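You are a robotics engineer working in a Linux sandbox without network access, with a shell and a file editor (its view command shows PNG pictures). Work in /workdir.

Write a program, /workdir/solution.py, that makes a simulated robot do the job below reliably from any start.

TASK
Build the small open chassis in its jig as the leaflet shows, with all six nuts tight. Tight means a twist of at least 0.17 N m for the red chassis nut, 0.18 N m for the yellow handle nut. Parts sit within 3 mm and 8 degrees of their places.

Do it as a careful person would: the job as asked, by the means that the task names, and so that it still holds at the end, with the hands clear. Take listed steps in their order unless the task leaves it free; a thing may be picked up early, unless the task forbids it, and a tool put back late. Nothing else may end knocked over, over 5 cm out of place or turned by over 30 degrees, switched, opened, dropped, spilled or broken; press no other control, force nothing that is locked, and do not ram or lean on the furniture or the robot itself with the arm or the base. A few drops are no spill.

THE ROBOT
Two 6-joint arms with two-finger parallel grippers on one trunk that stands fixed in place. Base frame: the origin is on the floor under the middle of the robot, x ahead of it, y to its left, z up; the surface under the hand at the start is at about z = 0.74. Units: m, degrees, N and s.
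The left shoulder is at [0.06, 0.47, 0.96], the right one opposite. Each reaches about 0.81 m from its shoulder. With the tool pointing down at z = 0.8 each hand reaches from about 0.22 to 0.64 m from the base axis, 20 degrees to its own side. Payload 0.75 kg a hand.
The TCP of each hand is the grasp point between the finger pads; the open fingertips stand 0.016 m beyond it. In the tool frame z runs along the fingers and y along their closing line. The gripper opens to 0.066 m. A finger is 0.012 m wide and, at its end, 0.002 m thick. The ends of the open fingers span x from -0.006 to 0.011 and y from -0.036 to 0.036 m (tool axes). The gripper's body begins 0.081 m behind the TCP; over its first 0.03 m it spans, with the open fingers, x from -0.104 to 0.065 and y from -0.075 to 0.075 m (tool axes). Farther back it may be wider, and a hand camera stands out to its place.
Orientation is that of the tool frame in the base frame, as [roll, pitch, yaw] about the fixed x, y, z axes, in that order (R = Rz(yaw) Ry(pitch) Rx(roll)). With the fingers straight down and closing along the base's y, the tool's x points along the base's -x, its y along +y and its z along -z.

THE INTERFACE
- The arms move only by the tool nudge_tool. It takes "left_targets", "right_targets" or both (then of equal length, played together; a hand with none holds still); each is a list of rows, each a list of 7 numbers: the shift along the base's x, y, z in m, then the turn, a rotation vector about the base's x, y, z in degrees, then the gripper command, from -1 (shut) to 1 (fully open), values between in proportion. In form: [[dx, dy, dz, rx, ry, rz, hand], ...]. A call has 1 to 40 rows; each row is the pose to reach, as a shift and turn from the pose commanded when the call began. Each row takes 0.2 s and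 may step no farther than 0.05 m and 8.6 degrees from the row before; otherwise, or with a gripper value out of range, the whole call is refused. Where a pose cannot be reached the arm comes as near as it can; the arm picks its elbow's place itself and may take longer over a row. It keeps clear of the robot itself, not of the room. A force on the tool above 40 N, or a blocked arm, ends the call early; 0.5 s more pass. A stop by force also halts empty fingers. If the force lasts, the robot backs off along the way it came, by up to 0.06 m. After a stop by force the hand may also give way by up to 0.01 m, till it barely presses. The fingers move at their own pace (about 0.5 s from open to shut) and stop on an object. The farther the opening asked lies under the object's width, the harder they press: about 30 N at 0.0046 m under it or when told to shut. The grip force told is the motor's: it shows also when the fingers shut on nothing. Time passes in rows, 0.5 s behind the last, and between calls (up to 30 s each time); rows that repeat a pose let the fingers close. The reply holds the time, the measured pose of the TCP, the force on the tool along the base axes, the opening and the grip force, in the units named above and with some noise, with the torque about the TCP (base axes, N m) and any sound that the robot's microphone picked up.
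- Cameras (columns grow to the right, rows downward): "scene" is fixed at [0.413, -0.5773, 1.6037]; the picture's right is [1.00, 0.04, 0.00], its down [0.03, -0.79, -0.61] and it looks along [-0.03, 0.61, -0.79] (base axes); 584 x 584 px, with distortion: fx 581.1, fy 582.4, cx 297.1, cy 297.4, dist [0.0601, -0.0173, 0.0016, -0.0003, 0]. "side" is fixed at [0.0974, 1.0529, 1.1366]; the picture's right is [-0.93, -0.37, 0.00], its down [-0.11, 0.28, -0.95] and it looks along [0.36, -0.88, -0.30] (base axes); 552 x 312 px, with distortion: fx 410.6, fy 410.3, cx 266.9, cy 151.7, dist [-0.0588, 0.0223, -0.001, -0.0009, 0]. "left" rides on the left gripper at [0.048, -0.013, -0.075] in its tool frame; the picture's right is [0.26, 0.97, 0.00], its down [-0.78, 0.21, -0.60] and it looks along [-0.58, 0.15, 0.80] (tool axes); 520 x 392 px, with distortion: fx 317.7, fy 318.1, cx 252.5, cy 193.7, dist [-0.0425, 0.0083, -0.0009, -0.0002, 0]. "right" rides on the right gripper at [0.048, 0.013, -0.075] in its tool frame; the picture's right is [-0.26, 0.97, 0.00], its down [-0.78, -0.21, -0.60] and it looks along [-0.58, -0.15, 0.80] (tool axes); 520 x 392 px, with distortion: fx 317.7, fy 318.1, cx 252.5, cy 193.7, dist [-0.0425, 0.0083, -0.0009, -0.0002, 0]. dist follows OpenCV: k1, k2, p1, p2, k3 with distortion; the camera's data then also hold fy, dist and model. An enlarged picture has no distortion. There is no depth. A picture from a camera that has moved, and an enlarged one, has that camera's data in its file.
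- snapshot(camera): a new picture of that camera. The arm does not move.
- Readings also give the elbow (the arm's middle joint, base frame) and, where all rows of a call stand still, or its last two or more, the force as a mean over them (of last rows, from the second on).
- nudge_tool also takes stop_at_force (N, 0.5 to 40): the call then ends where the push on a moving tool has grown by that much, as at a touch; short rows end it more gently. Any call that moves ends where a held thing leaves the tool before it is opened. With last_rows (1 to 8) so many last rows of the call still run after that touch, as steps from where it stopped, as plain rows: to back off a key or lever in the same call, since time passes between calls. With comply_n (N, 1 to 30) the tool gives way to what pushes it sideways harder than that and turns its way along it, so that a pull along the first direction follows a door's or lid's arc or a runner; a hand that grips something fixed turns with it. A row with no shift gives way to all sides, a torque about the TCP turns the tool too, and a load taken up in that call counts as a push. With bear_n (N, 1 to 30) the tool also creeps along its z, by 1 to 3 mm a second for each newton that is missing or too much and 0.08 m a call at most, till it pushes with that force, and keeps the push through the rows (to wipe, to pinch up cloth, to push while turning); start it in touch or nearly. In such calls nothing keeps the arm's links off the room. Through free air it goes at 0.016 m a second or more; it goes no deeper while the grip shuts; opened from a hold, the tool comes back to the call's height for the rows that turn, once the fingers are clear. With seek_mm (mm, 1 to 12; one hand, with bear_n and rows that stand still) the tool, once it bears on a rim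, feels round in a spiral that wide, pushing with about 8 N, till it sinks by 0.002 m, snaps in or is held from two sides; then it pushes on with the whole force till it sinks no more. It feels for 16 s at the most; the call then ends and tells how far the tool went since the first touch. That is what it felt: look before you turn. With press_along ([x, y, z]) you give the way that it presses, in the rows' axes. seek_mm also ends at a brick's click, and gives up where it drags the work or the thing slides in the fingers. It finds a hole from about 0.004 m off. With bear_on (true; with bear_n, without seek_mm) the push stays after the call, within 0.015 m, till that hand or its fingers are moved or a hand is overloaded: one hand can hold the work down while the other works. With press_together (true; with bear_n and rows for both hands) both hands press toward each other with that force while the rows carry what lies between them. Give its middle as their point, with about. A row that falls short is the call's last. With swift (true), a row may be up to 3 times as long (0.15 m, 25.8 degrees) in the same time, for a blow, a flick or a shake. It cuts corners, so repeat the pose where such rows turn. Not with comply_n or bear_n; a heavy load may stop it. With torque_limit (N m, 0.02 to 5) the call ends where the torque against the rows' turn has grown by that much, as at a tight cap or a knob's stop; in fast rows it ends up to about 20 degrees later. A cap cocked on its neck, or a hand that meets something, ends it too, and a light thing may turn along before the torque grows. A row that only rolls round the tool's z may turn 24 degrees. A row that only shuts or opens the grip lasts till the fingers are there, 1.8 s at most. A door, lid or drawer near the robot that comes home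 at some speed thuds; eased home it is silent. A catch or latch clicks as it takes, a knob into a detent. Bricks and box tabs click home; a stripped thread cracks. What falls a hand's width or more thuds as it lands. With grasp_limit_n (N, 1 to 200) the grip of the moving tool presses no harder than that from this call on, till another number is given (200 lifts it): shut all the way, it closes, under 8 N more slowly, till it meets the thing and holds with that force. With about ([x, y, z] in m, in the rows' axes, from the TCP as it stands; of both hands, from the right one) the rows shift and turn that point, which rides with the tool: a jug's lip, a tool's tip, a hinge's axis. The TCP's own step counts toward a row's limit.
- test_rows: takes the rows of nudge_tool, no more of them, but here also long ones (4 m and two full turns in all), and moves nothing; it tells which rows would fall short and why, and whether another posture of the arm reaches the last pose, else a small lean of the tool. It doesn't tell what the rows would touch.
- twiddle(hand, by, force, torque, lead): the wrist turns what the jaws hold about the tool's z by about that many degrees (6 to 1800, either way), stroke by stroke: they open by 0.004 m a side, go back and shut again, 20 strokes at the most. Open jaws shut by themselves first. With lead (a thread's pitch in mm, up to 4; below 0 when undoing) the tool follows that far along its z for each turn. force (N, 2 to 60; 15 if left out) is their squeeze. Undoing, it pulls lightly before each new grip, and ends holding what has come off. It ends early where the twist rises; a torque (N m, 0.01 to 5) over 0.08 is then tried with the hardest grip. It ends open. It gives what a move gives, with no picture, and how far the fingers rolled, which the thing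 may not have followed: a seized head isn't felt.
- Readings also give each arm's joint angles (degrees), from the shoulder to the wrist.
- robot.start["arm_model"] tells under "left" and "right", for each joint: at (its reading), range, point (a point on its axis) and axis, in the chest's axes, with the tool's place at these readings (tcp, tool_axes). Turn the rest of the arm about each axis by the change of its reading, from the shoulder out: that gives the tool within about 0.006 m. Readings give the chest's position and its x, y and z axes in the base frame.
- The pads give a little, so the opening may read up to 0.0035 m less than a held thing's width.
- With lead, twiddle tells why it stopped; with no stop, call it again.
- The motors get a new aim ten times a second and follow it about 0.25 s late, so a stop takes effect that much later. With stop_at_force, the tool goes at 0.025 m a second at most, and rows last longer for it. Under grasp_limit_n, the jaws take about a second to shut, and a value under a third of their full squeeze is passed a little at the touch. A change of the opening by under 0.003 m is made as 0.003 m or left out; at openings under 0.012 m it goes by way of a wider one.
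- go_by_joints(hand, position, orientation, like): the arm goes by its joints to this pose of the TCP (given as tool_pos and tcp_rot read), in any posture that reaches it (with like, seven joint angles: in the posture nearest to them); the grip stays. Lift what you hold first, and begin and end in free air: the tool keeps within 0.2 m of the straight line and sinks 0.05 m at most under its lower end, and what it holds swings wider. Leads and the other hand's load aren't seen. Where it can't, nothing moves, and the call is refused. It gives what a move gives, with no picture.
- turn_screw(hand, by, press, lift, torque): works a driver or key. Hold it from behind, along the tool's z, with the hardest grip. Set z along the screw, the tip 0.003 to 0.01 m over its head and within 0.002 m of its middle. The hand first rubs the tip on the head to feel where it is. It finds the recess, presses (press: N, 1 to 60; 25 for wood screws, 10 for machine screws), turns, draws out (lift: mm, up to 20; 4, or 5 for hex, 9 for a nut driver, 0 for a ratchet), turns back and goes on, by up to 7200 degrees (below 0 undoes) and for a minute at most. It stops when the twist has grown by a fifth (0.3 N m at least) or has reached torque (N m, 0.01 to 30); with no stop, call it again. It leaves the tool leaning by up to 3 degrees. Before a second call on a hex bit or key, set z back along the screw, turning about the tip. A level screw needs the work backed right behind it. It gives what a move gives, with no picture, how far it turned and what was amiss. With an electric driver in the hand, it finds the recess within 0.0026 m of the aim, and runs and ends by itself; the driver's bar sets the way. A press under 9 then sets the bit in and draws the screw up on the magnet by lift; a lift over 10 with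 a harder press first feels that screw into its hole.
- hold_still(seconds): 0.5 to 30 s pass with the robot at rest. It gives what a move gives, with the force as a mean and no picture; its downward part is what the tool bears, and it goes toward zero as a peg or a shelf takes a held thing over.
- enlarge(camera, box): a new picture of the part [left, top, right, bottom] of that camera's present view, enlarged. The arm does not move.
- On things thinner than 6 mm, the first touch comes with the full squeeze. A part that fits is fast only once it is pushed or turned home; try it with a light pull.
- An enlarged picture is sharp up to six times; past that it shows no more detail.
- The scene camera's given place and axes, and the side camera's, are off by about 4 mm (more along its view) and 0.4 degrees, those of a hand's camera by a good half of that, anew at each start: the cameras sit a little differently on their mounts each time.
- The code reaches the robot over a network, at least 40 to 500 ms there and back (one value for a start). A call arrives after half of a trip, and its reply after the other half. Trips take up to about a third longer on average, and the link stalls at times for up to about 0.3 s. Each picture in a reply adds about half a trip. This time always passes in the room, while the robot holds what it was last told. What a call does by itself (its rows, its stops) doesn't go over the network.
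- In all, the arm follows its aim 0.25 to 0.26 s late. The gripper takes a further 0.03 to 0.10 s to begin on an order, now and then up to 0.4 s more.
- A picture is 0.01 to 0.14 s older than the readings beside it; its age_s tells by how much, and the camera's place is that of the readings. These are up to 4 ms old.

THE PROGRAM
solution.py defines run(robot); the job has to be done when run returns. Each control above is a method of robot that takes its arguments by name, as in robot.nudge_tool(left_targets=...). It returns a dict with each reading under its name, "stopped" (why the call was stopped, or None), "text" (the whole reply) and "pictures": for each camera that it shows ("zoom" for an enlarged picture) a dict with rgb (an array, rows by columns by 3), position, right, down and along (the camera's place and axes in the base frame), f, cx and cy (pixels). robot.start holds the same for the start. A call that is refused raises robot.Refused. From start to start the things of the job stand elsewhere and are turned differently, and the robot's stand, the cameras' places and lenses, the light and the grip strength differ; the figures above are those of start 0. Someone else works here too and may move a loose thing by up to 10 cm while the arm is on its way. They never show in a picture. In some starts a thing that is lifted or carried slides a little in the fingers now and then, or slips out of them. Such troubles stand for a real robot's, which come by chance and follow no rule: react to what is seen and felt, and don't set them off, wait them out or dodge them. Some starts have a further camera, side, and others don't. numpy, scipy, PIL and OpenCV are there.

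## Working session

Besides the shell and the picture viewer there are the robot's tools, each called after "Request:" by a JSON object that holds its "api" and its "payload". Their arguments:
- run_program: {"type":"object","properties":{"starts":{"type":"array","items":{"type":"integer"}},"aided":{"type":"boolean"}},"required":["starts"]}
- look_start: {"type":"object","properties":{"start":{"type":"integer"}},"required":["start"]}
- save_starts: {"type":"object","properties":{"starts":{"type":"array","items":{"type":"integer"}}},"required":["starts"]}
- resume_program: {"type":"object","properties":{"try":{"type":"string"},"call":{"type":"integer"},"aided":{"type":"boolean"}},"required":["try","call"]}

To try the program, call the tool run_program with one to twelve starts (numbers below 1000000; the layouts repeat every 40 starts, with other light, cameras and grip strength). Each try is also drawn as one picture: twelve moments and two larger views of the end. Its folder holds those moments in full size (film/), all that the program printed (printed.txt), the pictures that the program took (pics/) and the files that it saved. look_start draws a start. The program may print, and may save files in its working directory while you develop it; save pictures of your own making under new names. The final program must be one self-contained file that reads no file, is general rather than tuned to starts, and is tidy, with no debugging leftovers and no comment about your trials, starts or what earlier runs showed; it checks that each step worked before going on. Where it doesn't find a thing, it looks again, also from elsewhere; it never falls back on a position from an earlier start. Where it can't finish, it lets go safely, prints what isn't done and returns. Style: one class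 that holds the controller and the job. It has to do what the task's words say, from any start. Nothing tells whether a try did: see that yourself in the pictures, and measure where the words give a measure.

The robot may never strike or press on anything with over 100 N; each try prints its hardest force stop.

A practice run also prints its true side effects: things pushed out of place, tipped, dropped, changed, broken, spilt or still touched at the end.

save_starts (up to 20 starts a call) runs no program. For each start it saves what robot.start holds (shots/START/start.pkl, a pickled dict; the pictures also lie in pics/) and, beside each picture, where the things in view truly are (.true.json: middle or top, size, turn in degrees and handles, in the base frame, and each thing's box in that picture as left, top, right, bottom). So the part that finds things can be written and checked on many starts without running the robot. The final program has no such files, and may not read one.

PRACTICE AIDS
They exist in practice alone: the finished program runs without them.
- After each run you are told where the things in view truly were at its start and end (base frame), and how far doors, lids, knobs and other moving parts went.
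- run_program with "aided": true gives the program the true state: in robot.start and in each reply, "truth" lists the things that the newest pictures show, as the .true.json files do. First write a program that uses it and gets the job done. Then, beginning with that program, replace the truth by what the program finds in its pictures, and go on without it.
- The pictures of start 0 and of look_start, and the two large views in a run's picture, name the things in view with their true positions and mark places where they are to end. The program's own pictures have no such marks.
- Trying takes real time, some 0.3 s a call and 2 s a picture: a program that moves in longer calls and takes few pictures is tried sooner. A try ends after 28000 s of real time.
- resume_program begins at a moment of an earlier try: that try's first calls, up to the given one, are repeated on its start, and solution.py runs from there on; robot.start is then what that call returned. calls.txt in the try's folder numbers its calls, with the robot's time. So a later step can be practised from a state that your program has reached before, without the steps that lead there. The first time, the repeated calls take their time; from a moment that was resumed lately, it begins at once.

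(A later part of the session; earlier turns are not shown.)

```bash
cd /workdir && cat src/c_parts.py; cat expbase.py; cat build.py; cat e10.py; cat ed.py
```

```text
# ---------------------------------------------------------------- the kit (mm; a part's origin is under its middle)

JIG_TOP, FOOT_TOP, STUD_TOP, RAIL, POST_TOP, UPRIGHT, COLLAR = 7.4, 14.3, 67.0, 20.0, 102.8, 60.0, 4.0


def draw_jig():
    shape = new_shape()
    add_rounded_block(shape, 90, 125, 0, JIG_TOP, 8, 1, WOOD)
    for x, y in itertools.product((-60, 60), (-90, 90)):
        add_prism(shape, rectangle(x - 16.4, x + 16.4, y - 16.4, y + 16.4), JIG_TOP, JIG_TOP + 5, solid=False,
                  rim=(0.5, 0.7), uprights=0.5)
        add_solid(shape, rectangle(x - 16.4, x + 16.4, y - 16.4, y + 16.4), 0, JIG_TOP + 4.4)
    for y in (-114, 114):
        add_mark(shape, ring(0, y, 4.5, 24), JIG_TOP + 0.5, paint=ANY)
    return finish(shape)


def draw_foot():
    shape = new_shape()
    add_rounded_block(shape, 12, 12, 2.8, FOOT_TOP, 2, 1.3, ANY, foot=1.0)
    add_rounded_block(shape, 12, 12, 0, 2.8, 2, 0.01, BLACK)
    add_stud(shape, 0, 2.97, FOOT_TOP, STUD_TOP, 0.9)
    return finish(shape)


def draw_rail(half):
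    shape = new_shape()
    add_prism(shape, rectangle(20 - half, half - 20, -10, 10), 0, RAIL, BLACK, skip=(1, 3), rim=(0.3, 0.7))
    for k in (-1, 1):
        add_prism(shape, rectangle(*sorted((k * (half - 20), k * half)), -10, 10), 0, RAIL, rim=(0.5, 1))
        add_hole(shape, k * (half - 10), 3.3, 0, RAIL)
    return shape


def draw_long_rail():
    shape = draw_rail(100)
    for x in (-35, 35):
        add_stud(shape, x, 2.35, RAIL, 29.7, 0.8)
    return finish(shape)


def draw_cross_rail():
    shape = draw_rail(70)
    add_stud(shape, 0, 2.4, RAIL, POST_TOP, 0.8)
    for k in (-1, 1):
        add_prism(shape, rectangle(*sorted((k * 10.3, k * 13)), -9.4, 9.4), RAIL, 26.5, rim=(0.3, 0.3), uprights=0.3)
    return finish(shape)


def draw_upright():
    shape = new_shape()
    turns = [rot_z(k * 90 * DEG) for k in range(4)]
    quarter = np.array([[10, -9], [10, -3.5], [2.8, -1], [2.8, 1], [10, 3.5], [10, 9]])
    add_prism(shape, np.vstack([quarter @ turn[:2, :2].T for turn in turns]), 0, UPRIGHT, solid=False, rim=(0.3, 1.5),
              uprights=0.3)
    for turn in turns:
        add_solid(shape, [[1, 2.8], [2.8, 1], [10, 3.5], [10, 9], [9, 10], [3.5, 10]], 0, UPRIGHT, pose(rotation=turn))
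    add_solid(shape, rectangle(-4, 4, -4, 4), 0, UPRIGHT)
    bore = np.array([[2.87, -1.43], [2.87, 1.43]])
    add_mark(shape, np.vstack([bore @ turn[:2, :2].T for turn in turns]), UPRIGHT, weight=1.5)
    return finish(shape)


def draw_carrier():
    shape = new_shape()
    add_prism(shape, rectangle(-70, 70, -9, 9), 0, 9, BLUE, rim=(0.7, 1))
    for k in (-1, 1):
        add_hole(shape, k * 60, 3.1, 0, 9)
        add_prism(shape, ring(k * 38, 0, 3.5, 6), 9, 16, rim=(0.5, 0.5), uprights=0.5)
    return finish(shape)


def draw_handle():
    shape = new_shape()
    for k in (-1, 1):
        add_prism(shape, rectangle(*sorted((k * 79, k * 101)), -10, 10), 0, 10, ORANGE, skip=(2 + k,), rim=(0.7, 1))
        add_hole(shape, k * 90, 3.45, 0, 10)
        add_prism(shape, rectangle(*sorted((k * 64, k * 79)), -8, 8), 0, 10, ORANGE, skip=(1, 3), rim=(0.7, 0.7))
        slope = pose([k * 48.3, 0, 17.6], rot_y(k * np.arctan2(25.2, 31.9)))
        add_prism(shape, rectangle(-20.3, 20.3, -8, 8), -5, 5, ORANGE, slope, skip=(1, 3), rim=(0.1, 0.1))
    add_prism(shape, rectangle(-32.4, 32.4, -8, 8), 25.2, 35.2, ORANGE, skip=(1, 3), rim=(0.3, 0.3))
    return finish(shape)


def draw_nut(radius, height, paint):
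    shape = new_shape()
    add_prism(shape, ring(0, 0, radius, 48), COLLAR, height, paint, solid=False, rim=(0.7, 1), uprights=0)
    add_flanks(shape, 0, radius + 0.3, COLLAR, height, paint, 0.5)
    add_flanks(shape, 0, 5, 0, COLLAR, paint, 0.3)
    add_hole(shape, 0, 3.3, 0, height)
    return finish(shape)


def draw_leaflet():
    shape = new_shape()
    add_prism(shape, rectangle(0, 302, -212, 212), -3, 0, frame=pose(rotation=rot_y(-60 * DEG)), rim=(0, 1), uprights=0)
    add_solid(shape, [[2, 0], [190, 0], [153, 260]], -212, 212, pose(rotation=rot_x(90 * DEG)))
    return finish(shape, 8 * MM)


def draw_bench():
    """The table and the wall behind it, round the jig that is screwed to it."""
    shape = new_shape()
    add_solid(shape, rectangle(-232, 312, -1200, 1200), -100, 0)
    add_solid(shape, rectangle(305, 500, -1200, 1200), -100, 1000)
    return finish(shape, 1.0)


def draw_stand():
    """The plate that carries the arms, in the base frame."""
    shape = new_shape()
    add_solid(shape, rectangle(-200, 172, -620, 620), 600, 842)
    return finish(shape, 1.0)


SHAPES = dict(leaflet=draw_leaflet(), bench=draw_bench(), stand=draw_stand(),
              jig=draw_jig(), foot=draw_foot(), long=draw_long_rail(), cross=draw_cross_rail(), upright=draw_upright(),
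              carrier=draw_carrier(), handle=draw_handle(), red=draw_nut(11.6, 15, RED), yellow=draw_nut(14.5, 15.8, YELLOW))


def new_body(kind, where):
    return Record(kind=kind, shape=SHAPES[kind], pose=where, place=None, tight=False, tries=[])


def new_hold(width, tip, spots=(0,), yaws=(0,), cost=0.0):
    """A way to hold a part: over a width, with the fingertips at the height tip, at one of the spots along it."""
    return Record(width=width * MM, tip=tip * MM, spots=np.array(spots) * MM, yaws=np.array(yaws) * DEG, cost=cost)


def new_kind(name, title, paint, core, turns, holds, holes, pegs, seat, meet, places, yaw=0, rolls=(90,)):
    """core: the height of a point amid its paint. turns: in how many ways it looks the same. Its holes meet what
    they go over at the height meet and end at seat; its pegs take later parts; its places are in the jig's frame.
    Its rests are the ways it can lie, upright first and then rolled about its length."""
    rests = []
    for roll in (0, *rolls):
        turned = pose(rotation=rot_x(roll * DEG))
        turned[:3, 3] = -apply(turned, EZ * core * MM) * [1, 1, 0] - EZ * apply(turned, SHAPES[name].cloud)[:, 2].min()
        rests.append(Record(pose=turned, turns=1 if roll % 180 else turns))
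    return Record(title=title, paint=paint, core=EZ * core * MM, turns=turns, holds=holds, rests=rests, nut=turns > 4,
                  lever=max(holes[-1], 15 * (turns == 4)) * MM,
                  holes=np.outer(holes, EX) * MM, pegs=np.outer(pegs, EX) * MM, depth=(meet - seat) * MM,
                  places=[pose(np.array([x, y, seat]) * MM, rot_z(yaw * DEG)) for x, y in places])


CORNERS = [(60, 90), (60, -90), (-60, 90), (-60, -90)]
ENDS = [(0, 90), (0, -90)]
ROUND = range(0, 180, 15)
FOOT_SEAT = 8.25
LONG_SEAT = FOOT_SEAT + FOOT_TOP
CROSS_SEAT, STUD_TIP, POST_TIP = LONG_SEAT + RAIL, FOOT_SEAT + STUD_TOP, LONG_SEAT + RAIL + POST_TOP
FRAME_TOP = CROSS_SEAT + RAIL
HANDLE_SEAT = FRAME_TOP + UPRIGHT
SHELVES = [("foot", LONG_SEAT), ("long", CROSS_SEAT), ("cross", FRAME_TOP), ("carrier", CROSS_SEAT + 9), ("red", FRAME_TOP + 15)]
KINDS = {name: new_kind(name, *facts) for name, facts in dict(
    foot=("foot", ANY, 7, 4, [new_hold(24, 7.5), new_hold(6, 25, yaws=range(0, 90, 15), cost=1.0)], [0], [0],
          FOOT_SEAT, JIG_TOP + 4, CORNERS),
    long=("long rail", BLACK, 10, 2, [new_hold(20, 6, range(-90, 91, 15)), new_hold(5, 21, (-35, 35), ROUND, 9)],
          [-90, 90], [-35, 35], LONG_SEAT, STUD_TIP, [(60, 0), (-60, 0)], 90),
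    cross=("cross rail", BLACK, 10, 2, [new_hold(20, 6, range(-60, 61, 10)), new_hold(5, 40, (0,), ROUND, 5)],
           [-60, 60], [0], CROSS_SEAT, STUD_TIP, ENDS),
    red=("red nut", RED, 9, 24, [new_hold(24, 6)], [0], [], FRAME_TOP, STUD_TIP, CORNERS, 0, (90, 30, 180)),
    carrier=("board carrier", BLUE, 4.5, 2, [new_hold(18, 2.5, range(-60, 61, 10)), new_hold(6.5, 9.5, (-38, 38), ROUND, 4)],
             [-60, 60], [], CROSS_SEAT, LONG_SEAT + 29.7, [(0, 35), (0, -35)], 0, (90, 130, 180)),
    upright=("upright", ANY, 30, 4, [new_hold(20, 44)], [0], [], FRAME_TOP, POST_TIP, ENDS),
    handle=("handle", ORANGE, 30, 2, [new_hold(16, 24, range(-24, 25, 8))], [-90, 90], [],
            HANDLE_SEAT, POST_TIP, [(0, 0)], 90, (90, 180)),
    yellow=("yellow nut", YELLOW, 9, 24, [new_hold(30, 6)], [0], [], HANDLE_SEAT + 10, POST_TIP, ENDS, 0, (90, 23, 180))).items()}


def like_turns(name):
    """The turns about its upright axis that leave a part looking the same."""
    return np.array([pose(rotation=rot_z(2 * np.pi * k / KINDS[name].turns)) for k in range(KINDS[name].turns)])


def core_of(part):
    return apply(part.pose, KINDS[part.kind].core)


import traceback, copy
def f1(v): return '['+' '.join('%.1f'%x for x in np.ravel(v))+']'
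class Stop(Exception): pass
class X(ChassisBuilder):
    ncall=0; told=[]; nfit=0; save=True; now=0; nset=0; truth=[]; until=None; MAXSET=8; recheck=False; TMAX=4700; checked=[]
    def say(s,*a): log(f'{s.ncall:4d} {s.now:5.0f}s',*a)
    def read(s,r):
        super().read(r); s.now=r['time_s']
        if s.save:
            with open('replies.pkl','ab') as f: pickle.dump((s.ncall,{k:v for k,v in r.items() if k not in('pictures','truth','arm_model')}),f)
        if s.ncall and r['stopped']: s.say('STOPPED',r['stopped'][:300])
        new=[l[:200] for l in r.get('text','').split('\n') if not l.startswith(('left_','right_','time_s','chest','moved','held still')) and (l[:14] not in s.told or 'ound' in l or 'heard' in l)]
        if new and s.ncall: s.say('TEXT',new); s.told=s.told+[l[:14] for l in new]
    def call(s,name,**a):
        if s.now>s.TMAX: raise Stop()
        s.ncall+=1; return super().call(name,**a)
    def look(s,*a,**k):
        s.ncall+=1; return super().look(*a,**k)
    def rel(s,p,ref=None):
        ref=s.jig.pose if ref is None else ref
        return f1(difference(p,ref)*U6)
    def fit(s,views,movers,start=3*MM):
        b=[m.pose for m,_ in movers]; e=[v.eye.pose for v in views]; t=time.process_time()
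        sets=super().fit(views,movers,start); s.nfit+=1
        if movers:
            m=movers[0][0]
            s.say(f'    fit{s.nfit} {m.kind} m={m.match:.2f} n={m.seen:.0f} d',s.rel(m.pose,b[0]),'sd',f1(np.sqrt(np.diag(m.covariance))*U6),'eyes',[round(float(v.eye.match),2) for v in views],s.rel(views[0].eye.pose,e[0]),f'{time.process_time()-t:.1f}s')
        if s.save: tile([overlay(v,sets) for v in views],3,f'fit{s.nfit:03d}.jpg')
        return sets
    def measure(s,a,part,goal,thorough=False):
        s.flush()
        r=super().measure(a,part,goal,thorough)
        d=difference(part.pose,goal); d[5]=wrap(yaw_of(part.pose)-yaw_of(goal),2*np.pi/KINDS[part.kind].turns)
        d[3:5]=(goal[:3,:3]@np.cross(EZ,goal[:3,:3].T@part.pose[:3,2]))[:2]
        s.say('   measured',part.kind,f1(d*U6),'F',f1(a.force),'gap %.1f'%(a.gap*1e3)); return r
    def settle(s,a,f,g,*x,**k):
        n=s.ncall; super().settle(a,f,g,*x,**k); s.say('    settle',s.ncall-n,'q3 %.0f'%(a.q[2]/DEG),s.rel(a.tool@f,g))
    def travel(s,a,goal,gap=None):
        t=time.process_time(); super().travel(a,goal,gap); s.say('  travel',a.hand,f1(goal/DEG),f1((a.q-goal)/DEG),f'{time.process_time()-t:.1f}s')
    def plan(s,name):
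        t=time.process_time(); c=super().plan(name)
        s.say('PLAN',name,c.arm.hand,'cost %.1f'%c.cost,'w',c.width*1e3,'tip',f1(apply(c.grasp,FINGERTIP)*1e3),'lean %.0f'%(np.arccos(-c.grasp[2,2])/DEG),'from',s.rel(c.source.where),'to',s.rel(c.target.where),'relay' if c.target.place is None else '',f'{time.process_time()-t:.1f}s'); return c
    def pick(s,c):
        super().pick(c); s.say(' picked gap %.1f'%(c.arm.gap*1e3),'sq',c.arm.squeeze,'tips in part',f1(apply(inverse(c.arm.grasp),FINGERTIP)*1e3))
    def deliver(s,a):
        p=a.held; super().deliver(a); s.say('DELIVERED',p.kind,s.rel(p.pose),p.place is not None)
    def best_strokes(s,n):
        b=super().best_strokes(n); s.say('STROKES',b.arm.hand,'lean %.0f'%(b.lean/DEG),round(b.start/DEG),round(b.span/DEG)); return b
    felt=[]
    def flush(s):
        if s.felt: s.say('     felt',' '.join(s.felt)); s.felt=[]
    def swing(s,st,c,a,b,**k):
        z=apply(st.arm.tool,EZ*13*MM)[2]; t=super().swing(st,c,a,b,**k); z1=apply(st.arm.tool,EZ*13*MM)[2]
        if b>a: s.felt=s.felt+['%.1f/%.0f'%(st.arm.gap*1e3,t*100)+('(%.0f%+.1f)'%((z-c[2]-NUT_GRIP)*1e3,(z1-z)*1e3) if st.arm.grip<-0.99 else '')]
        if b<a and len(s.felt)>3 and s.pulling: s.flush()
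        return t
    def let_go(s,st):
        z=apply(st.arm.tool,PAD)[2]; super().let_go(st); s.felt=s.felt+['o%.0f'%((apply(st.arm.tool,PAD)[2]-z)*1e3)]
    pulling=False
    def pull_tight(s,st,n):
        s.flush(); s.pulling=True
        try: r=super().pull_tight(st,n)
        finally: s.pulling=False; s.flush()
        s.say('   PULLED',r); return r
    def tighten(s,n):
        super().tighten(n); s.say('TIGHT',n.kind,s.rel(n.pose))
    def survey(s,focus=None):
        t=time.process_time(); super().survey(focus)
        s.say('SURVEY',None if focus is None else f1(focus*1e3),'missing',{n:s.missing(n) for n in KINDS if s.missing(n)},f'{time.process_time()-t:.0f}s')
        s.say('   ',' '.join(f"{p.kind}{'*' if p.place is not None else ''}{f1(np.r_[difference(p.pose,s.jig.pose)[:3]*1e3,tilt_of(p.pose)/DEG])}" for p in s.parts))
    def report(s,e):
        tb=traceback.extract_tb(e.__traceback__)
        s.say('SETBACK',repr(e)[:300],'<',' '.join(f'{f.name}:{f.lineno}' for f in tb[1:] if f.name not in('call','read'))); s.nset+=1
        print(f'{s.ncall} {s.now:.0f}s',str(e)[:150])
        if s.nset>s.MAXSET: raise Stop()
    def next_step(s):
        s.dump()
        for k in ('red','yellow'):
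            if s.recheck and k not in s.checked and not s.open_places(k) and all(p.tight for p in s.placed(k)):
                s.checked=s.checked+[k]; s.say('RECHECK',k)
                for p in sorted(s.placed(k),key=lambda p:s.remoteness(p.place))[-2 if k=='red' else -1:]: p.tight=False; p.tries=[]
        if s.until and not s.open_places(s.until) and all(p.tight for p in s.placed() if KINDS[p.kind].nut): raise Stop()
        return super().next_step()
    def take_stock(s):
        s.dump(); super().take_stock()
    def dump(s):
        try: s.call('hold_still',seconds=0.5)
        except RuntimeError as e: s.say('dump',e)
        d={k:v for k,v in s.__dict__.items() if k not in('robot','nset','until','MAXSET')}
        for a in s.arms.values():
            if a.carry:
                for st in (a.carry.source,a.carry.target): st.scene=st.tools=st.reach=st.known=st.grasps=None
        for l in s.lenses.values(): l.rgb=l.rgb[...,:0]
        with open(f'state_{s.ncall}_{s.now:.1f}_{s.arms["left"].q[0]/DEG:.0f}.pkl','wb') as f:
            p=pickle.Pickler(f); ids={id(v):('shape',k) for k,v in SHAPES.items()}
            ids.update({id(pl):('place',n,k) for n,kind in KINDS.items() for k,pl in enumerate(kind.places)})
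            p.persistent_id=lambda o: ids.get(id(o)); p.dump(d)
        s.say('DUMP')
    @classmethod
    def load(cls,robot,path):
        s=cls.__new__(cls); u=pickle.Unpickler(open(path,'rb'))
        u.persistent_load=lambda k: SHAPES[k[1]] if k[0]=='shape' else KINDS[k[1]].places[k[2]]
        s.__dict__.update(u.load()); s.robot=robot
        for p in s.parts: p.tries=p.tries if isinstance(getattr(p,'tries',0),list) else []
        return s
    @classmethod
    def open(cls,robot):
        t=robot.start['time_s']
        if t<1: return cls(robot)
        c=sorted(glob.glob('/workdir/runs/*/state_*_*_*.pkl'),key=lambda f:abs(float(f.split('_')[-2])-t))
        best=None
        for f in c[:6]:
            s=cls.load(robot,f); q=[a.q for a in s.arms.values()]; ChassisBuilder.read(s,robot.start)
            e=max(np.abs(a.q-b).max() for a,b in zip(s.arms.values(),q))/DEG+abs(float(f.split('_')[-2])-t)
            if best is None or e<best[0]: best=(e,s,f)
        log('RESUMED',best[2],best[0]); return best[1]
def go(robot,cls=None,**k):
    s=(cls or X).open(robot); s.__dict__.update(k)
    try: s.build()
    except Stop: print('stopped early')
    except Exception: log(traceback.format_exc()); print(traceback.format_exc()[-600:])
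    s.say('END cpu %.0f'%time.process_time()); print('end',s.ncall,s.now,len(s.placed()),sum(p.tight for p in s.placed()))
#!/usr/bin/env python3
"""build.py [extra files]: joins src/*.py and the extras into solution.py"""
import glob,sys
parts=[open(f).read() for f in sorted(glob.glob('/workdir/src/*.py'))]
out=sys.argv[1:] and sys.argv[1].startswith('-o') and sys.argv.pop(1)[2:] or 'solution.py'
parts+=['\n\n'+open(f).read() for f in sys.argv[1:]]
open('/workdir/'+out,'w').write(''.join(parts))
def run(robot): go(robot,MAXSET=6,recheck=True)
def sub(f,a,b,cnt=1):
    s=open('/workdir/src/'+f).read(); assert a in s,(f,a); open('/workdir/src/'+f,'w').write(s.replace(a,b,cnt))
def cut(f,a,b,new):
    s=open('/workdir/src/'+f).read(); i=s.index(a); j=s.index(b,i) if b else len(s); open('/workdir/src/'+f,'w').write(s[:i]+new+s[j:])
```

```bash
cd /workdir && ls runs | tail -30; grep -v "^ *[0-9]* *[0-9]*s     fit" runs/029_start46/log.txt | cut -c1-330 | head -120
```

```text
026_start12
026_start13
026_start15
026_start17
026_start19
026_start2
026_start4
026_start5
026_start7
026_start9
027_start0
027_start12
027_start15
027_start19
027_start2
027_start43
027_start46
027_start5
027_start50
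027_start54
027_start56
027_start58
028_start46
029_start46
030_start0
030_start1
030_start2
030_start3
030_start4
030_start5
RESUMED /workdir/runs/027_start46/state_766_1003.5_60.pkl 0.05731298517216629
 767  1005s DUMP
 767  1005s STROKES left lean 40 -54 45
 769  1018s   travel right [-90.0 -35.0 125.0 0.0 80.0 0.0] [0.4 -0.1 0.1 -0.1 -0.1 0.3] 0.3s
 772  1030s   travel left [-35.9 45.9 65.7 -38.1 38.4 64.1] [-0.1 0.3 -0.8 0.4 0.1 -0.3] 0.2s
 775  1030s    measured red [-0.3 0.0 6.3 0.2 -0.1 0.3] F [-1.4 1.9 3.4] gap 31.0
 780  1042s      felt 31.0/15
 783  1042s    measured red [-0.3 0.3 6.1 0.4 -0.3 -0.0] F [12.4 -9.9 -6.8] gap 31.0
 847  1176s      felt 23.3/18(2-0.2) o-1 23.3/18(1+0.4) o-1 23.1/17(1+0.2) o-1 22.7/21(1+0.0) o-1 21.8/-16(2-0.0) o-2 21.8/20(2-0.2) o-2 21.8/14(1+0.4) o-1 21.8/22(1+0.5) o-1 21.8/21(1+0.1) o1 21.8/4(2+0.4) o-0 21.8/13(3+0.4) o-6 21.8/22(2+0.4) o-1 21.8/18(2+0.4) o-1 21.8/16(1+0.2) o-0 21.8/18(2-0.1) o1 21.8/21(1+0.5) o1
 850  1176s    measured red [0.1 0.1 4.1 0.4 -0.4 -0.5] F [13.3 -10.9 -6.2] gap 30.8
 914  1309s      felt 21.8/17(3+0.2) o-0 21.8/9(2+0.4) o0 21.8/19(3+0.3) o0 21.8/20(1+0.5) o0 21.8/-7(1+0.3) o-0 21.8/23(1+0.4) o1 21.8/19(2+0.2) o-2 21.8/19(2+0.4) o-0 21.8/15(2+0.6) o-0 21.8/20(1+0.3) o-4 21.8/20(3+0.6) o-1 21.8/9(2+0.4) o0 21.8/17(4+0.3) o-3 21.8/16(0+0.5) o-2 21.8/19(1+0.2) o0 21.8/17(1+0.4) o0
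 917  1309s    measured red [0.2 -0.1 2.2 0.2 -0.6 -0.3] F [14.2 -11.3 -6.8] gap 30.8
 965  1409s      felt 21.8/21(2+0.7) o-0 21.8/19(1+0.6) o-1 21.8/17(1+0.8) o-1 21.8/17(2+0.4) o-2 21.8/18(1+0.4) o0 21.8/21(2+0.0) o0 21.8/19(1+0.4) o0 21.8/22(1+0.5) o1 21.8/19(2+0.2) o-3 21.8/16(3+0.4) o-4 21.8/11(2+0.1) o-1 21.8/17(2+0.5) o-1
 968  1409s    measured red [0.3 -0.2 0.7 0.2 -0.7 -0.1] F [10.4 -6.8 -6.7] gap 30.8
 975  1421s      felt 30.8/2 30.8/6 30.8/10 30.8/15 30.8/-9 30.8/13
 984  1434s      felt 21.3/6(1-0.3) 21.3/7(1+0.2) 21.3/5(1+0.0) 21.3/12(1+0.0) 21.3/11(1+0.1) 21.3/13(1+0.1) o-2
 993  1446s      felt 21.3/5(2-0.4) 21.3/9(1+0.2) 21.3/10(1+0.1) 21.3/8(1+0.1) 21.3/13(2+0.1) 21.3/18(2+0.1) o-1
1002  1459s      felt 21.3/8(1-0.5) 21.3/9(1+0.3) 21.3/11(1+0.1) 21.3/15(1-0.2) 21.3/13(1+0.1) 21.3/18(1-0.1) o0
1011  1472s      felt 21.1/5(1+0.1) 21.1/6(1+0.2) 21.1/10(1+0.0) 21.1/7(1-0.0) 21.1/11(1-0.0) 21.1/13(1+0.4) o-0
1018  1481s      felt 21.3/11(1+0.0) 21.3/12(1+0.1) 21.3/19(1+0.1) 21.3/27(2+0.2) 21.3/38(2-0.4) 21.3/46(1+0.4)
1018  1481s    PULLED True
1020  1484s      felt o-2
1023  1484s    measured red [0.5 -0.3 0.1 0.4 -0.2 0.2] F [21.0 -13.1 -3.8] gap 31.2
1023  1484s TIGHT red [59.9 -90.7 62.7 0.4 -0.1 -14.8]
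1024  1486s DUMP
1024  1486s PLAN red right cost 0.3 w 24.0 tip [0.0 0.0 6.9] lean 10 from [-152.1 -306.6 -0.0 -0.0 -0.0 -50.2] to [-60.6 -89.6 62.5 0.0 0.0 0.0]  0.1s
1026  1497s   travel left [60.0 -35.0 125.0 0.0 80.0 0.0] [-0.7 -0.5 0.2 0.0 -0.5 -0.9] 0.4s
1029  1510s   travel right [49.0 -3.7 121.1 -1.3 60.4 2.3] [-0.3 -0.5 0.4 -0.1 -0.1 -0.3] 0.4s
1033  1515s   travel right [46.5 15.2 123.7 -3.5 28.9 7.3] [-0.3 -0.0 0.1 -0.4 0.1 0.3] 0.2s
1036  1518s     settle 1 q3 123 [2.7 2.5 5.3 0.7 -0.9 -0.0]
1039  1524s  picked gap 22.4 sq 33.0 tips in part [0.1 0.9 7.6]
1040  1525s DUMP
1041  1532s   travel right [54.1 49.7 52.0 -0.4 65.9 -7.6] [-0.1 0.4 -1.0 0.2 0.7 -0.3] 0.3s
1044  1532s    measured red [0.7 0.5 26.3 -0.2 0.1 0.3] F [2.3 2.9 3.6] gap 22.2
1050  1539s     settle 6 q3 52 [0.5 1.1 5.0 -0.2 0.2 0.5]
1053  1539s    measured red [0.6 1.0 18.0 0.1 0.1 0.6] F [15.3 20.0 -3.8] gap 22.2
1056  1544s     settle 3 q3 52 [0.6 0.4 4.3 0.1 0.1 0.7]
1060  1546s    measured red [-0.6 -1.3 9.5 0.3 -0.2 0.6] F [-10.8 -14.3 -0.3] gap 22.0
1064  1548s    measured red [-0.5 -0.0 7.3 0.6 -0.2 -0.0] F [-10.7 -14.8 1.3] gap 22.0
1069  1552s    measured red [-0.2 -0.4 6.3 0.1 -0.0 -0.7] F [5.1 6.9 -5.0] gap 29.9
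1069  1552s DELIVERED red [-60.6 -90.4 68.9 -0.0 -0.0 -30.7] True
1070  1555s DUMP
1070  1555s STROKES left lean 0 -254 315
1072  1572s   travel right [-90.0 -35.0 125.0 0.0 80.0 0.0] [0.2 -0.1 0.5 0.2 -0.1 -0.2] 0.4s
1074  1583s   travel left [-52.7 54.4 39.4 -0.3 82.5 0.1] [0.0 0.2 -1.1 -0.1 0.7 0.8] 0.4s
1077  1583s    measured red [-0.0 -0.7 6.3 0.1 -0.0 -0.7] F [-1.3 2.0 2.9] gap 31.2
1082  1600s      felt 31.2/1
1085  1600s    measured red [1.2 -0.3 6.3 0.6 0.8 -0.6] F [-0.5 -1.1 0.0] gap 31.2
1094  1628s      felt 21.8/5(-1-3.8) o-3 21.8/1(0-3.3) o-2
1097  1628s    measured red [-0.1 -0.2 4.4 0.2 0.1 0.3] F [16.7 -21.8 -3.2] gap 30.8
1109  1658s      felt 21.8/0(2-3.8) o-3 21.8/1(1-4.5) o-2
1112  1658s    measured red [-0.1 -0.1 2.7 0.3 -0.0 0.5] F [7.5 -8.8 -1.2] gap 30.8
1120  1685s      felt 21.8/1(-2-0.4) o-3 21.8/4(-1-0.5) o-1
1123  1685s    measured red [-0.1 -0.4 1.0 0.6 -0.2 1.4] F [14.7 -19.0 -2.3] gap 30.8
1130  1696s      felt 30.8/3 30.8/3 30.8/2 30.8/3 30.8/6 30.8/-1
1170  1746s      felt 21.1/6(2-0.2) 21.1/2(2-0.2) 21.1/0(2-0.1) 21.1/6(1+0.0) 21.1/3(1-0.1) 21.1/2(1+0.1) 21.1/2(1-0.1) 21.1/5(1-0.1) 21.1/7(1-0.0) 21.1/5(1-0.0) 21.1/7(1+0.0) 21.1/4(1-0.1) 21.1/6(1+0.0) 21.1/7(1+0.0) 21.1/4(1+0.0) 21.1/4(1-0.1) 21.1/8(1-0.1) 21.1/5(1+0.0) 21.1/8(1-0.1) 21.1/7(1+0.0) 21.1/2(1+0.0) 21.1/8(1+0.0) 
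1170  1746s    PULLED True
1172  1749s      felt o-5
1175  1749s    measured red [-0.4 -1.3 0.4 1.6 0.0 1.0] F [-4.5 5.3 -4.4] gap 31.5
1175  1749s TIGHT red [-61.0 -90.9 63.0 1.6 0.5 -29.0]
1176  1751s DUMP
1176  1751s PLAN red right cost 0.1 w 24.0 tip [0.0 0.0 6.0] lean 0 from [-43.1 -255.7 -0.0 -0.0 -0.0 -41.8] to [-190.9 -138.7 0.0 0.0 0.0 0.0] relay 2.4s
1178  1768s   travel left [60.0 -35.0 125.0 0.0 80.0 0.0] [-0.7 -0.6 0.9 0.1 -1.1 -1.0] 0.8s
1181  1780s   travel right [43.0 28.2 74.4 -0.9 85.2 1.0] [0.2 0.1 -0.5 0.0 0.1 -0.0] 0.4s
1185  1785s   travel right [41.0 37.5 82.8 -1.3 57.5 5.6] [-0.1 -0.2 0.5 0.0 -0.4 -0.2] 0.2s
1190  1790s     settle 3 q3 83 [2.3 1.4 6.2 0.5 -0.4 0.1]
1193  1795s  picked gap 21.3 sq 32.7 tips in part [0.5 1.8 9.2]
1194  1796s DUMP
1195  1801s   travel right [63.3 40.6 83.6 -1.4 53.1 2.0] [-0.1 -0.0 0.2 0.2 -0.5 -0.1] 0.4s
1198  1801s    measured red [0.6 0.4 14.0 0.4 0.2 -0.2] F [0.8 3.0 3.6] gap 21.3
1202  1806s DELIVERED red [-190.0 -138.7 0.0 -0.0 0.0 -13.5] False
1203  1808s DUMP
1203  1808s PLAN red left cost 0.1 w 24.0 tip [0.0 0.0 6.0] lean 0 from [-190.0 -138.7 0.0 -0.0 0.0 -13.5] to [60.6 89.6 62.6 0.0 0.0 0.0]  0.1s
1205  1820s   travel right [-90.0 -35.0 125.0 0.0 80.0 0.0] [0.5 -0.1 0.1 -0.2 -0.1 0.5] 0.5s
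1208  1833s   travel left [-68.5 29.7 74.6 -0.1 72.1 -0.7] [-0.1 -0.0 -0.5 -0.1 -0.3 0.1] 0.4s
1212  1839s   travel left [-66.5 51.6 56.2 -0.1 68.6 0.8] [0.5 -0.5 0.5 -0.1 -0.4 0.1] 0.2s
1224  1851s     settle 10 q3 55 [1.1 -2.1 5.5 -0.1 1.5 -0.8]
1227  1856s  picked gap 22.4 sq 32.9 tips in part [0.5 -1.5 7.8]
1228  1857s DUMP
1229  1861s   travel left [-30.1 46.9 56.2 -2.0 73.7 2.0] [0.0 -0.3 0.3 -0.1 -0.6 -0.2] 0.3s
1232  1861s    measured red [0.5 -1.0 27.3 -0.5 -0.7 0.4] F [0.6 -0.9 4.7] gap 22.4
1256  1887s     settle 24 q3 48 [2.5 -2.3 8.0 1.3 2.1 0.6]
1259  1887s    measured red [3.6 -2.4 20.9 1.7 3.3 0.6] F [-15.0 7.8 -0.1] gap 22.2
1281  1911s     settle 22 q3 54 [2.0 -1.3 6.1 0.8 1.6 0.5]
1284  1911s    measured red [3.2 -1.6 18.9 1.0 2.8 0.2] F [-8.5 4.5 -2.7] gap 22.0
1302  1931s     settle 18 q3 57 [1.0 -0.7 6.8 0.3 1.4 0.2]
1305  1931s    measured red [2.3 -0.6 19.4 0.5 1.7 -0.1] F [0.3 -0.2 -2.2] gap 22.0
1308  1935s     settle 3 q3 61 [1.1 -1.0 5.4 -0.3 -0.2 -0.2]
1311  1935s    measured red [2.1 -0.5 17.7 -0.4 0.1 -0.4] F [-1.1 0.8 -3.2] gap 22.0
1315  1938s    measured red [2.9 -1.3 16.2 -0.3 0.4 -0.5] F [-12.6 6.7 3.7] gap 22.0
1319  1940s    measured red [5.4 -2.9 25.7 -0.5 0.2 -0.7] F [1.9 -1.1 -7.1] gap 22.0
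1321  1944s     settle 2 q3 58 [1.1 -0.7 5.8 0.2 1.2 -0.7]
1324  1944s    measured red [2.4 -1.8 18.8 0.2 1.1 -0.8] F [-13.2 7.7 1.6] gap 22.0
1326  1947s     settle 2 q3 58 [1.3 -1.0 6.4 0.0 1.0 -0.8]
1330  1949s    measured red [1.6 -1.5 10.1 1.3 3.2 -0.5] F [-13.3 6.8 1.6] gap 21.8
1334  1952s    measured red [0.9 -0.2 9.8 1.6 3.7 -0.4] F [15.2 -8.7 -0.5] gap 21.1
1342  1991s    measured red [0.1 -1.7 9.2 1.9 3.4 -0.2] F [-1.5 -0.1 -2.5] gap 21.1
1354  2067s    measured red [-0.3 0.6 5.9 1.5 1.1 -2.2] F [15.2 -7.2 -3.5] gap 21.3
1359  2071s    measured red [-1.4 1.7 6.1 0.1 -0.2 0.6] F [7.8 -4.9 -5.1] gap 30.4
1359  2071s DELIVERED red [60.8 89.5 68.6 -0.0 -0.0 30.6] True
1360  2073s DUMP
1360  2073s STROKES left lean 0 -232 315
1361  2080s   travel left [-30.8 44.6 57.6 -0.2 74.1 -0.3] [-0.1 -0.0 -0.1 -0.1 -0.2 0.1] 0.1s
1364  2080s    measured red [0.2 -0.2 6.1 0.2 -0.1 0.2] F [1.0 -0.8 4.3] gap 30.4
1369  2098s      felt 30.4/-2
1372  2098s    measured red [0.2 -0.2 6.1 0.3 0.1 -0.2] F [14.2 -7.7 -1.9] gap 30.4
1379  2120s SETBACK RuntimeError('the fingers have slipped off the red nut') < next_step:2192 next_step:2033 tighten:2175 tighten:1976 run_down:1934
1380  2121s DUMP
1384  2131s   travel left [-31.2 32.2 50.1 6.1 101.7 42.4] [-0.1 -0.0 -0.7 -0.2 -0.0 0.1] 0.2s
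1387  2131s SURVEY [540.9 200.0 802.6] missing {} 2s
1387  2131s     carrier[-37.9 -356.8 0.0 0.0] upright[-193.3 111.5 0.0 0.0] handle[-140.6 -96.1 0.0 0.0] carrier[-18.6 -172.0 0.0 0.0] upright[-170.3 290.1 0.0 0.0] yellow[-170.6 -363.7 -0.0 0.0] yellow[-39.7 -418.7 -0.0 0.0] red[160.7 -329.4 -0.0 0.0] foot*[59.9 -89.5 8.3 0.0] foot*[-60.9 -89.5 8.2 0.0] foot*[60.8 86.8 8.3 0.0]
1388  2134s DUMP
1388  2134s STROKES left lean 10 -79 90
1390  2145s   travel left [-26.5 45.3 57.0 -10.6 75.0 100.2] [0.3 0.1 -0.5 -0.2 0.3 0.1] 0.2s
1390  2145s      felt 23.1/12(-0-2.5) o-3 16.7/11(6-7.2)
1393  2145s    measured red [-0.1 -0.2 4.5 0.2 -0.1 -0.7] F [-4.8 3.0 2.1] gap 29.9
1398  2160s      felt 29.9/6
1401  2160s    measured red [-0.1 -0.2 4.6 0.3 -0.1 -0.7] F [16.3 -7.5 -4.0] gap 29.9
1433  2250s      felt 23.1/9(1-0.4) o1 22.9/0(1-0.5) o-1 22.7/3(1-0.3) o-0 22.0/-2(1-0.8) o-1 21.8/7(2-0.7) o-0 21.8/7(1-0.2) o-0 21.8/12(1-0.2) o-1 21.8/8(2-0.6) o-5
1436  2250s    measured red [-0.0 -0.3 2.6 0.3 -0.0 -0.9] F [14.9 -7.6 -4.8] gap 30.8
```

```bash
cd /workdir && cat r2.py; cat dbg.py; cat src_old2/f5_nuts.py | grep -n "learn"; ls runs/029_start46/*.pkl
```

```text
from dbg import *
d,c0,a,b,hand=sys.argv[1],int(sys.argv[2]),int(sys.argv[3]),int(sys.argv[4]),sys.argv[5]
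s=replay(d,c0); arm=s.arms[hand]; print('extra',f1(arm.extra.T/DEG),'errors',f1(arm.errors[:6]/DEG))
for k in range(a,b):
    if k not in s.robot.replies: continue
    r=s.robot.replies[k]; ChassisBuilder.read(s,r)
    print(k,"%.1f"%r["time_s"],"%.1f"%(arm.gap*1e3),np.round(arm.q/DEG,2),f1((apply(arm.tool,PAD)-s.jig.pose[:3,3])*1e3),'F',f1(arm.force),[l[:110] for l in r['text'].split('\n') if 'reach' in l])
from dev import *
exec(open('/workdir/expbase.py').read())
def log(*a): print(*a)
def state(d,call): return X.load(Record(),glob.glob(f'runs/{d}/state_{call}_*')[0])

from util import loadpic
def picmap(d):
    calls=[int(l.split()[0]) for l in open(f'runs/{d}/calls.txt') if l.split()[3:4]==['enlarge']]
    pics=sorted(glob.glob(f'runs/{d}/pics/*_zoom.png'),key=lambda f:int(f.split('/')[-1].split('_')[0]))
    return dict(zip(calls[-len(pics):],pics))
class Replay:
    """gives stored replies by call number"""
    class Refused(Exception): pass
    def __init__(s,d,x):
        s.pics=picmap(d); s.x=x; s.replies={}
        if os.path.exists(f'runs/{d}/replies.pkl'):
            f=open(f'runs/{d}/replies.pkl','rb')
            try:
                while True: k,r=pickle.load(f); s.replies[k]=r
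            except EOFError: pass
    def enlarge(s,**k): return dict(pictures=dict(zoom=loadpic(s.pics[s.x.ncall])))
    def __getattr__(s,name):
        return lambda **k: s.replies[s.x.ncall]
def replay(d,call):
    s=state(d,call); s.robot=Replay(d,s); s.save=False; return s
def at_picture(s,arm,call):
    p=loadpic(s.robot.pics[call]); arm.q=joints_for(inverse(arm.shoulder)@camera_pose(p)@inverse(arm.given_mount)); s.update_tool(arm); s.ncall=call-1
46:        self.swing(strokes, centre, strokes.span, 0, strokes.gap, learn=0.3)
runs/029_start46/replies.pkl
runs/029_start46/state_1024_1485.9_-32.pkl
runs/029_start46/state_1040_1524.8_59.pkl
runs/029_start46/state_1070_1555.1_59.pkl
runs/029_start46/state_1176_1751.3_-52.pkl
runs/029_start46/state_1194_1796.2_59.pkl
runs/029_start46/state_1203_1807.6_59.pkl
runs/029_start46/state_1228_1856.9_-66.pkl
runs/029_start46/state_1360_2073.0_-31.pkl
runs/029_start46/state_1380_2120.8_-30.pkl
runs/029_start46/state_1388_2134.1_-31.pkl
runs/029_start46/state_1540_2417.9_-26.pkl
runs/029_start46/state_767_1004.6_60.pkl
```

```bash
cd /workdir && cat dev.py; export OMP_NUM_THREADS=1; python3 r2.py 029_start46 1228 1229 1262 left | cut -c1-140; python3 r2.py 029_start46 1070 1 1 left;  python3 r2.py 029_start46 767 1 1 left; python3 r2.py 029_start46 1360 1361 1380 left | cut -c1-140
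```

```text
import pickle,glob,sys,time
sys.path.insert(0,'/workdir')
exec(compile(''.join(open(f).read() for f in sorted(glob.glob('/workdir/src/*.py'))),'/workdir/joined.py','exec'))
open('/workdir/joined.py','w').write(''.join(open(f).read() for f in sorted(glob.glob('/workdir/src/*.py'))))
exec(open('/workdir/devtools.py').read())
extra [0.2 0.1 -0.7 -0.1 0.3 -0.1 -0.1 0.4 -0.4 0.2 0.5 0.2] errors [-0.7 -0.4 -0.6 0.8 4.3 -1.5]
1229 1861.4 22.4 [-30.09  46.6   56.54  -2.03  73.06   1.8 ] [63.0 87.9 99.6] F [0.6 -0.9 4.7] []
1233 1863.6 22.4 [-30.15  47.75  56.54  -1.98  72.22   1.78] [63.4 87.2 88.5] F [-11.9 7.6 1.8] []
1234 1864.6 22.4 [-30.21  47.67  56.6   -1.79  72.09   1.67] [63.8 87.1 88.9] F [-9.2 5.8 -2.1] []
1235 1865.7 22.4 [-29.97  47.67  56.47  -1.83  72.28   1.69] [64.8 88.9 89.6] F [-7.9 5.2 -2.7] []
1236 1866.7 22.4 [-30.25  47.71  55.73  -1.84  72.55   1.6 ] [65.6 85.3 92.9] F [3.3 -0.9 0.5] []
1237 1867.7 22.4 [-30.09  48.05  55.83  -1.82  72.52   1.48] [65.5 87.3 89.3] F [-12.8 6.3 0.4] []
1238 1868.7 22.4 [-30.09  48.09  55.15  -1.83  72.76   1.37] [67.4 86.0 92.2] F [7.2 -4.1 1.4] []
1239 1869.8 22.4 [-30.07  48.95  54.25  -1.86  73.96   1.37] [65.8 87.1 88.6] F [-15.8 9.8 0.1] []
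1240 1870.8 22.4 [-30.07  48.97  53.93  -1.81  74.34   1.36] [66.0 87.1 90.1] F [-2.7 1.6 -0.2] []
1241 1871.8 22.4 [-30.09  48.94  53.8   -1.82  74.48   1.35] [66.0 86.9 91.0] F [-10.0 5.1 -2.0] []
1242 1872.8 22.4 [-30.09  48.94  53.8   -1.82  74.58   1.35] [65.7 87.0 91.0] F [-8.2 4.4 -2.7] []
1243 1873.9 22.4 [-30.09  48.92  53.64  -1.81  74.64   1.39] [66.2 86.8 92.0] F [-9.5 5.6 -2.8] []
1244 1874.9 22.4 [-30.05  49.81  52.21  -1.89  75.64   1.41] [67.2 86.3 90.6] F [-13.3 8.2 0.3] []
1245 1876.0 22.4 [-30.08  49.73  51.26  -1.9   76.34   1.39] [68.9 85.0 96.3] F [-1.7 0.8 0.5] []
1246 1877.0 22.4 [-30.06  50.98  49.75  -1.93  77.98   1.37] [67.4 85.8 92.0] F [-0.8 0.0 1.4] []
1247 1878.1 22.4 [-30.06  51.37  48.94  -1.92  78.81   1.41] [67.3 86.0 92.4] F [-17.4 9.9 -0.5] []
1248 1879.2 22.2 [-30.07  49.6   52.68  -1.91  75.5    1.45] [66.0 86.7 90.3] F [6.8 -3.4 -4.7] []
1249 1880.2 22.2 [-30.08  49.54  52.16  -1.91  75.87   1.44] [67.1 86.0 93.6] F [-11.7 5.6 -1.5] []
1250 1881.2 22.2 [-30.06  50.33  51.2   -2.    76.43   1.46] [67.6 85.5 90.8] F [-9.5 6.0 0.3] []
1251 1882.3 22.2 [-30.07  50.22  50.14  -1.9   77.54   1.47] [68.7 85.2 97.3] F [-15.4 8.2 -1.2] []
1252 1883.3 22.2 [-30.07  50.97  49.85  -1.99  77.82   1.48] [67.4 85.5 91.6] F [-17.0 9.9 -0.2] []
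1253 1884.3 22.2 [-30.07  51.16  49.45  -1.99  78.06   1.47] [67.9 85.2 91.8] F [-17.3 10.4 -0.1] []
1254 1885.4 22.2 [-30.06  51.39  48.94  -2.    78.77   1.47] [67.2 85.7 92.2] F [-17.6 10.5 -0.1] []
1255 1886.4 22.2 [-30.07  51.44  48.84  -1.98  78.84   1.46] [67.3 85.6 92.2] F [-2.2 1.4 1.6] []
1256 1887.4 22.2 [-30.05  51.61  48.41  -1.99  79.44   1.46] [66.8 86.1 92.8] F [-15.0 7.8 -0.1] []
1260 1889.7 22.2 [-30.08  49.97  51.66  -1.91  76.22   1.44] [67.2 85.9 92.0] F [21.0 -12.5 -2.5] []
1261 1890.7 22.2 [-30.06  48.55  54.52  -1.91  73.52   1.39] [66.8 86.4 91.0] F [20.7 -12.3 -3.1] []
extra [0.1 0.2 -0.7 -0.0 0.1 -0.2 -0.3 0.5 -0.4 -0.0 0.5 -0.3] errors [-0.7 -0.4 -0.6 0.8 4.3 -1.5]
extra [-0.1 0.1 -0.2 -0.0 0.3 -0.1 -0.1 0.2 -0.1 0.1 0.3 0.0] errors [-0.7 -0.4 -0.6 0.8 4.3 -1.5]
extra [0.1 0.5 -0.7 -0.1 0.4 -0.1 -0.1 0.5 -0.8 0.0 0.3 0.2] errors [-0.7 -0.4 -0.6 0.8 4.3 -1.5]
1361 2080.2 30.4 [-30.87  44.51  57.53  -0.31  73.93  -0.14] [58.8 89.6 115.1] F [1.0 -0.8 4.3] []
1365 2083.4 30.4 [-30.53  46.59  60.45  -0.32  68.88   0.19] [60.2 92.0 80.4] F [1.2 -0.5 4.6] []
1366 2084.5 30.4 [-30.69  46.64  60.87  -0.32  68.35   0.07] [59.1 90.9 77.8] F [11.1 -5.6 -0.6] []
1367 2087.5 30.4 [ -30.67   46.53   59.55   -0.28   68.9  -157.53] [67.9 84.7 85.7] F [5.0 -1.8 -4.8] []
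1368 2092.6 30.4 [-30.63  46.93  60.87  -0.51  68.4  157.3 ] [63.8 89.5 75.0] F [5.2 -1.8 2.4] []
1369 2097.6 30.4 [ -30.85   46.39   59.48   -0.34   68.83 -157.61] [67.7 82.6 87.3] F [14.2 -7.7 -1.9] []
1373 2100.2 30.4 [ -30.5    46.69   60.72   -0.41   68.86 -157.45] [63.1 89.0 78.1] F [3.8 -2.2 4.3] []
1374 2101.6 23.1 [ -30.64   46.67   60.74   -0.4    68.88 -157.62] [62.3 87.9 78.2] F [-5.7 2.3 0.9] []
1375 2107.2 23.1 [-30.78  47.01  60.6   -0.15  68.95 157.06] [63.0 89.7 75.6] F [1.2 -2.2 5.2] []
1376 2108.2 31.0 [-30.7   46.99  61.18  -0.19  68.82 157.4 ] [61.1 91.5 72.9] F [4.7 -2.7 0.7] []
1377 2113.2 31.0 [ -30.56   46.48   59.91   -0.19   68.83 -157.43] [67.3 86.7 84.2] F [10.1 -6.5 -4.0] []
1378 2114.7 22.0 [ -30.87   46.3    60.36   -0.11   68.51 -157.9 ] [65.4 84.8 83.7] F [17.0 -11.9 -0.2] []
1379 2119.7 16.7 [-30.33  47.09  60.27  -0.63  68.22 156.88] [68.0 89.8 76.5] F [-1.9 1.3 -0.3] []
```

```bash
cd /workdir && cat r5.py; export OMP_NUM_THREADS=1; python3 r5.py 027 | cut -c1-260 | head -40; cat n2.py; cat e14.py
```

```text
from dbg import *
for d in sorted(glob.glob(f'runs/{sys.argv[1]}_start*'),key=lambda d:int(d.split('start')[1])):
    fs=sorted(glob.glob(d+'/state_*'),key=lambda f:int(f.split('_')[-3]))
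    worst={}
    for f in fs:
        s=X.load(Record(),f)
        for p in s.placed():
            o=(p.pose-s.jig.pose@p.place)[:2,3]*1e3
            if norm(o)>norm(worst.get(p.kind,(np.zeros(2),))[0]): worst[p.kind]=(o,f.split('_')[-3])
    print(d[9:],' '.join(f"{k[:2]}{f1(o)}@{c}" for k,(o,c) in worst.items() if norm(o)>1.3))
start0 fo[0.5 1.7]@1942 lo[1.6 0.1]@902 cr[1.9 -1.8]@743 up[0.7 -1.8]@1756
start2 fo[2.1 -1.4]@2096 lo[3.0 -0.1]@1094 cr[2.3 -1.5]@936 up[-0.4 1.7]@1904
start5 fo[-0.5 -1.9]@891 lo[-1.4 -2.1]@1079 cr[-1.1 -5.4]@1238
start12 fo[0.0 -2.0]@460 lo[2.1 -0.3]@582 cr[0.8 -2.4]@502 ca[0.3 1.4]@2179 up[0.2 -1.5]@2299
start15 fo[-3.1 1.4]@1197 lo[-0.2 -5.2]@1197 cr[4.7 -8.6]@1197 re[-8.2 -1.5]@1197
start19 fo[0.4 -2.1]@1465 lo[2.0 -0.8]@437 cr[1.5 -1.8]@858 up[0.0 -1.9]@2123
start43 fo[-5.7 -2.5]@2081 lo[-1.3 4.0]@833 cr[-5.8 4.6]@833 re[3.4 13.7]@1441
start46 fo[2.9 -2.2]@1704 lo[-1.7 4.5]@2018 cr[0.6 5.9]@1745 re[1.0 4.6]@2018
start50 fo[1.1 1.6]@1305 lo[-1.3 -1.3]@858 cr[1.5 2.6]@1174
start54 fo[-0.4 -2.3]@850 lo[1.8 -0.0]@1259 cr[-0.2 -4.0]@942 re[-0.3 -1.5]@1259 ca[0.3 1.4]@1559
start56 fo[-0.8 1.5]@695 lo[2.3 0.8]@847 cr[1.5 0.7]@847
start58 fo[-1.0 1.7]@860 lo[-1.8 0.7]@415 cr[-1.8 2.3]@455 up[-0.9 1.5]@1784 ha[-1.2 0.9]@1784
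from dev import *
D=[]
for n in range(6):
    for r in pickle.load(open(f'runs/030_start{n}/ramp.pkl','rb')): r['n']=n; D.append(r)
A={k:np.array([r[k] for r in D]) for k in D[0]}
err=np.array([(forward(r['e'])-forward(r['q']))[:3,3] for r in D])*1e3
rad=np.array([unit(forward(r['q'])[:3,3]*[1,1,0]) for r in D]); tan=np.cross(EZ,rad)
E=np.c_[(err*rad).sum(1),(err*tan).sum(1),err[:,2]]; size=norm(A['d'])*1e3
je=(A['e']-A['q'])/DEG; st=(A['q']-A['b'])/DEG
if __name__=='__main__':
  for q3 in (42,55,75):
    print('q3',q3)
    for r in range(8):
        print(r,*[np.sqrt((E[(A['q3']==q3)&(A['r']==r)&(abs(size-z)<.1)]**2).mean(0)) for z in (1.5,3,6)])
  print('per start/joint: offset, band error, gain, reversal, resid')
  for j in range(6):
    for n in range(6):
        m=(A['n']==n)&(np.abs(st[:,j])>SLACK[j]/DEG)
        X=np.c_[np.ones(m.sum()),np.sign(st[m,j]),st[m,j],np.sign(st[m,j])*(A['w'][m,j]!=A['w1'][m,j])]
        c=np.linalg.lstsq(X,je[m,j],rcond=None)[0]; print('j',j+1,'start',n,m.sum(),c,'%.2f'%(je[m,j]-X@c).std())
RAMPS=[[1],[1,1],[.5,1],[.4,.8,1],[.25,.5,.7,.85,1],[.25,.5,.7,.85,1,1],[.02,.4,.8,1],list(np.linspace(0.1,1,10))]
def run(robot):
    s=ChassisBuilder(robot); rng=np.random.default_rng(int(abs(robot.start['left_tool_pos'][0])*1e5)); out=[]
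    hand='left' if rng.random()<0.5 else 'right'; arm=s.arms[hand]; s.take_aim(arm); sg=1 if hand=='left' else -1
    s.follow(arm,sweep([arm.q,np.array([sg*30,-20,110,0,80,0])*DEG]))
    for q3 in (42,55,75):
        q0=np.array([sg*30,68-q3*0.62,q3,10,70,0])*DEG
        s.follow(arm,sweep([arm.q,q0]))
        home=forward(q0)
        for k in range(96):
            d=unit(rng.normal(size=3)-(forward(arm.q)-home)[:3,3]/0.008)*rng.choice([1.5,3,6])*MM
            t=forward(arm.q).copy(); t[:3,3]+=d; t[:3,:3]=between(t,home,0.3)[:3,:3]
            q=joints_for(t); b=arm.q.copy(); w=arm.way.copy(); r=k%len(RAMPS); a0=arm.aim
            s.follow(arm,[b+(q-b)*x for x in RAMPS[r]])
            out.append(dict(q3=q3,r=r,d=d,b=b,q=q,w=w,w1=arm.way.copy(),e=arm.q.copy(),a0=a0,a1=arm.aim,F=arm.force,T=arm.torque))
    pickle.dump(out,open('ramp.pkl','wb')); print(hand,len(out))
```

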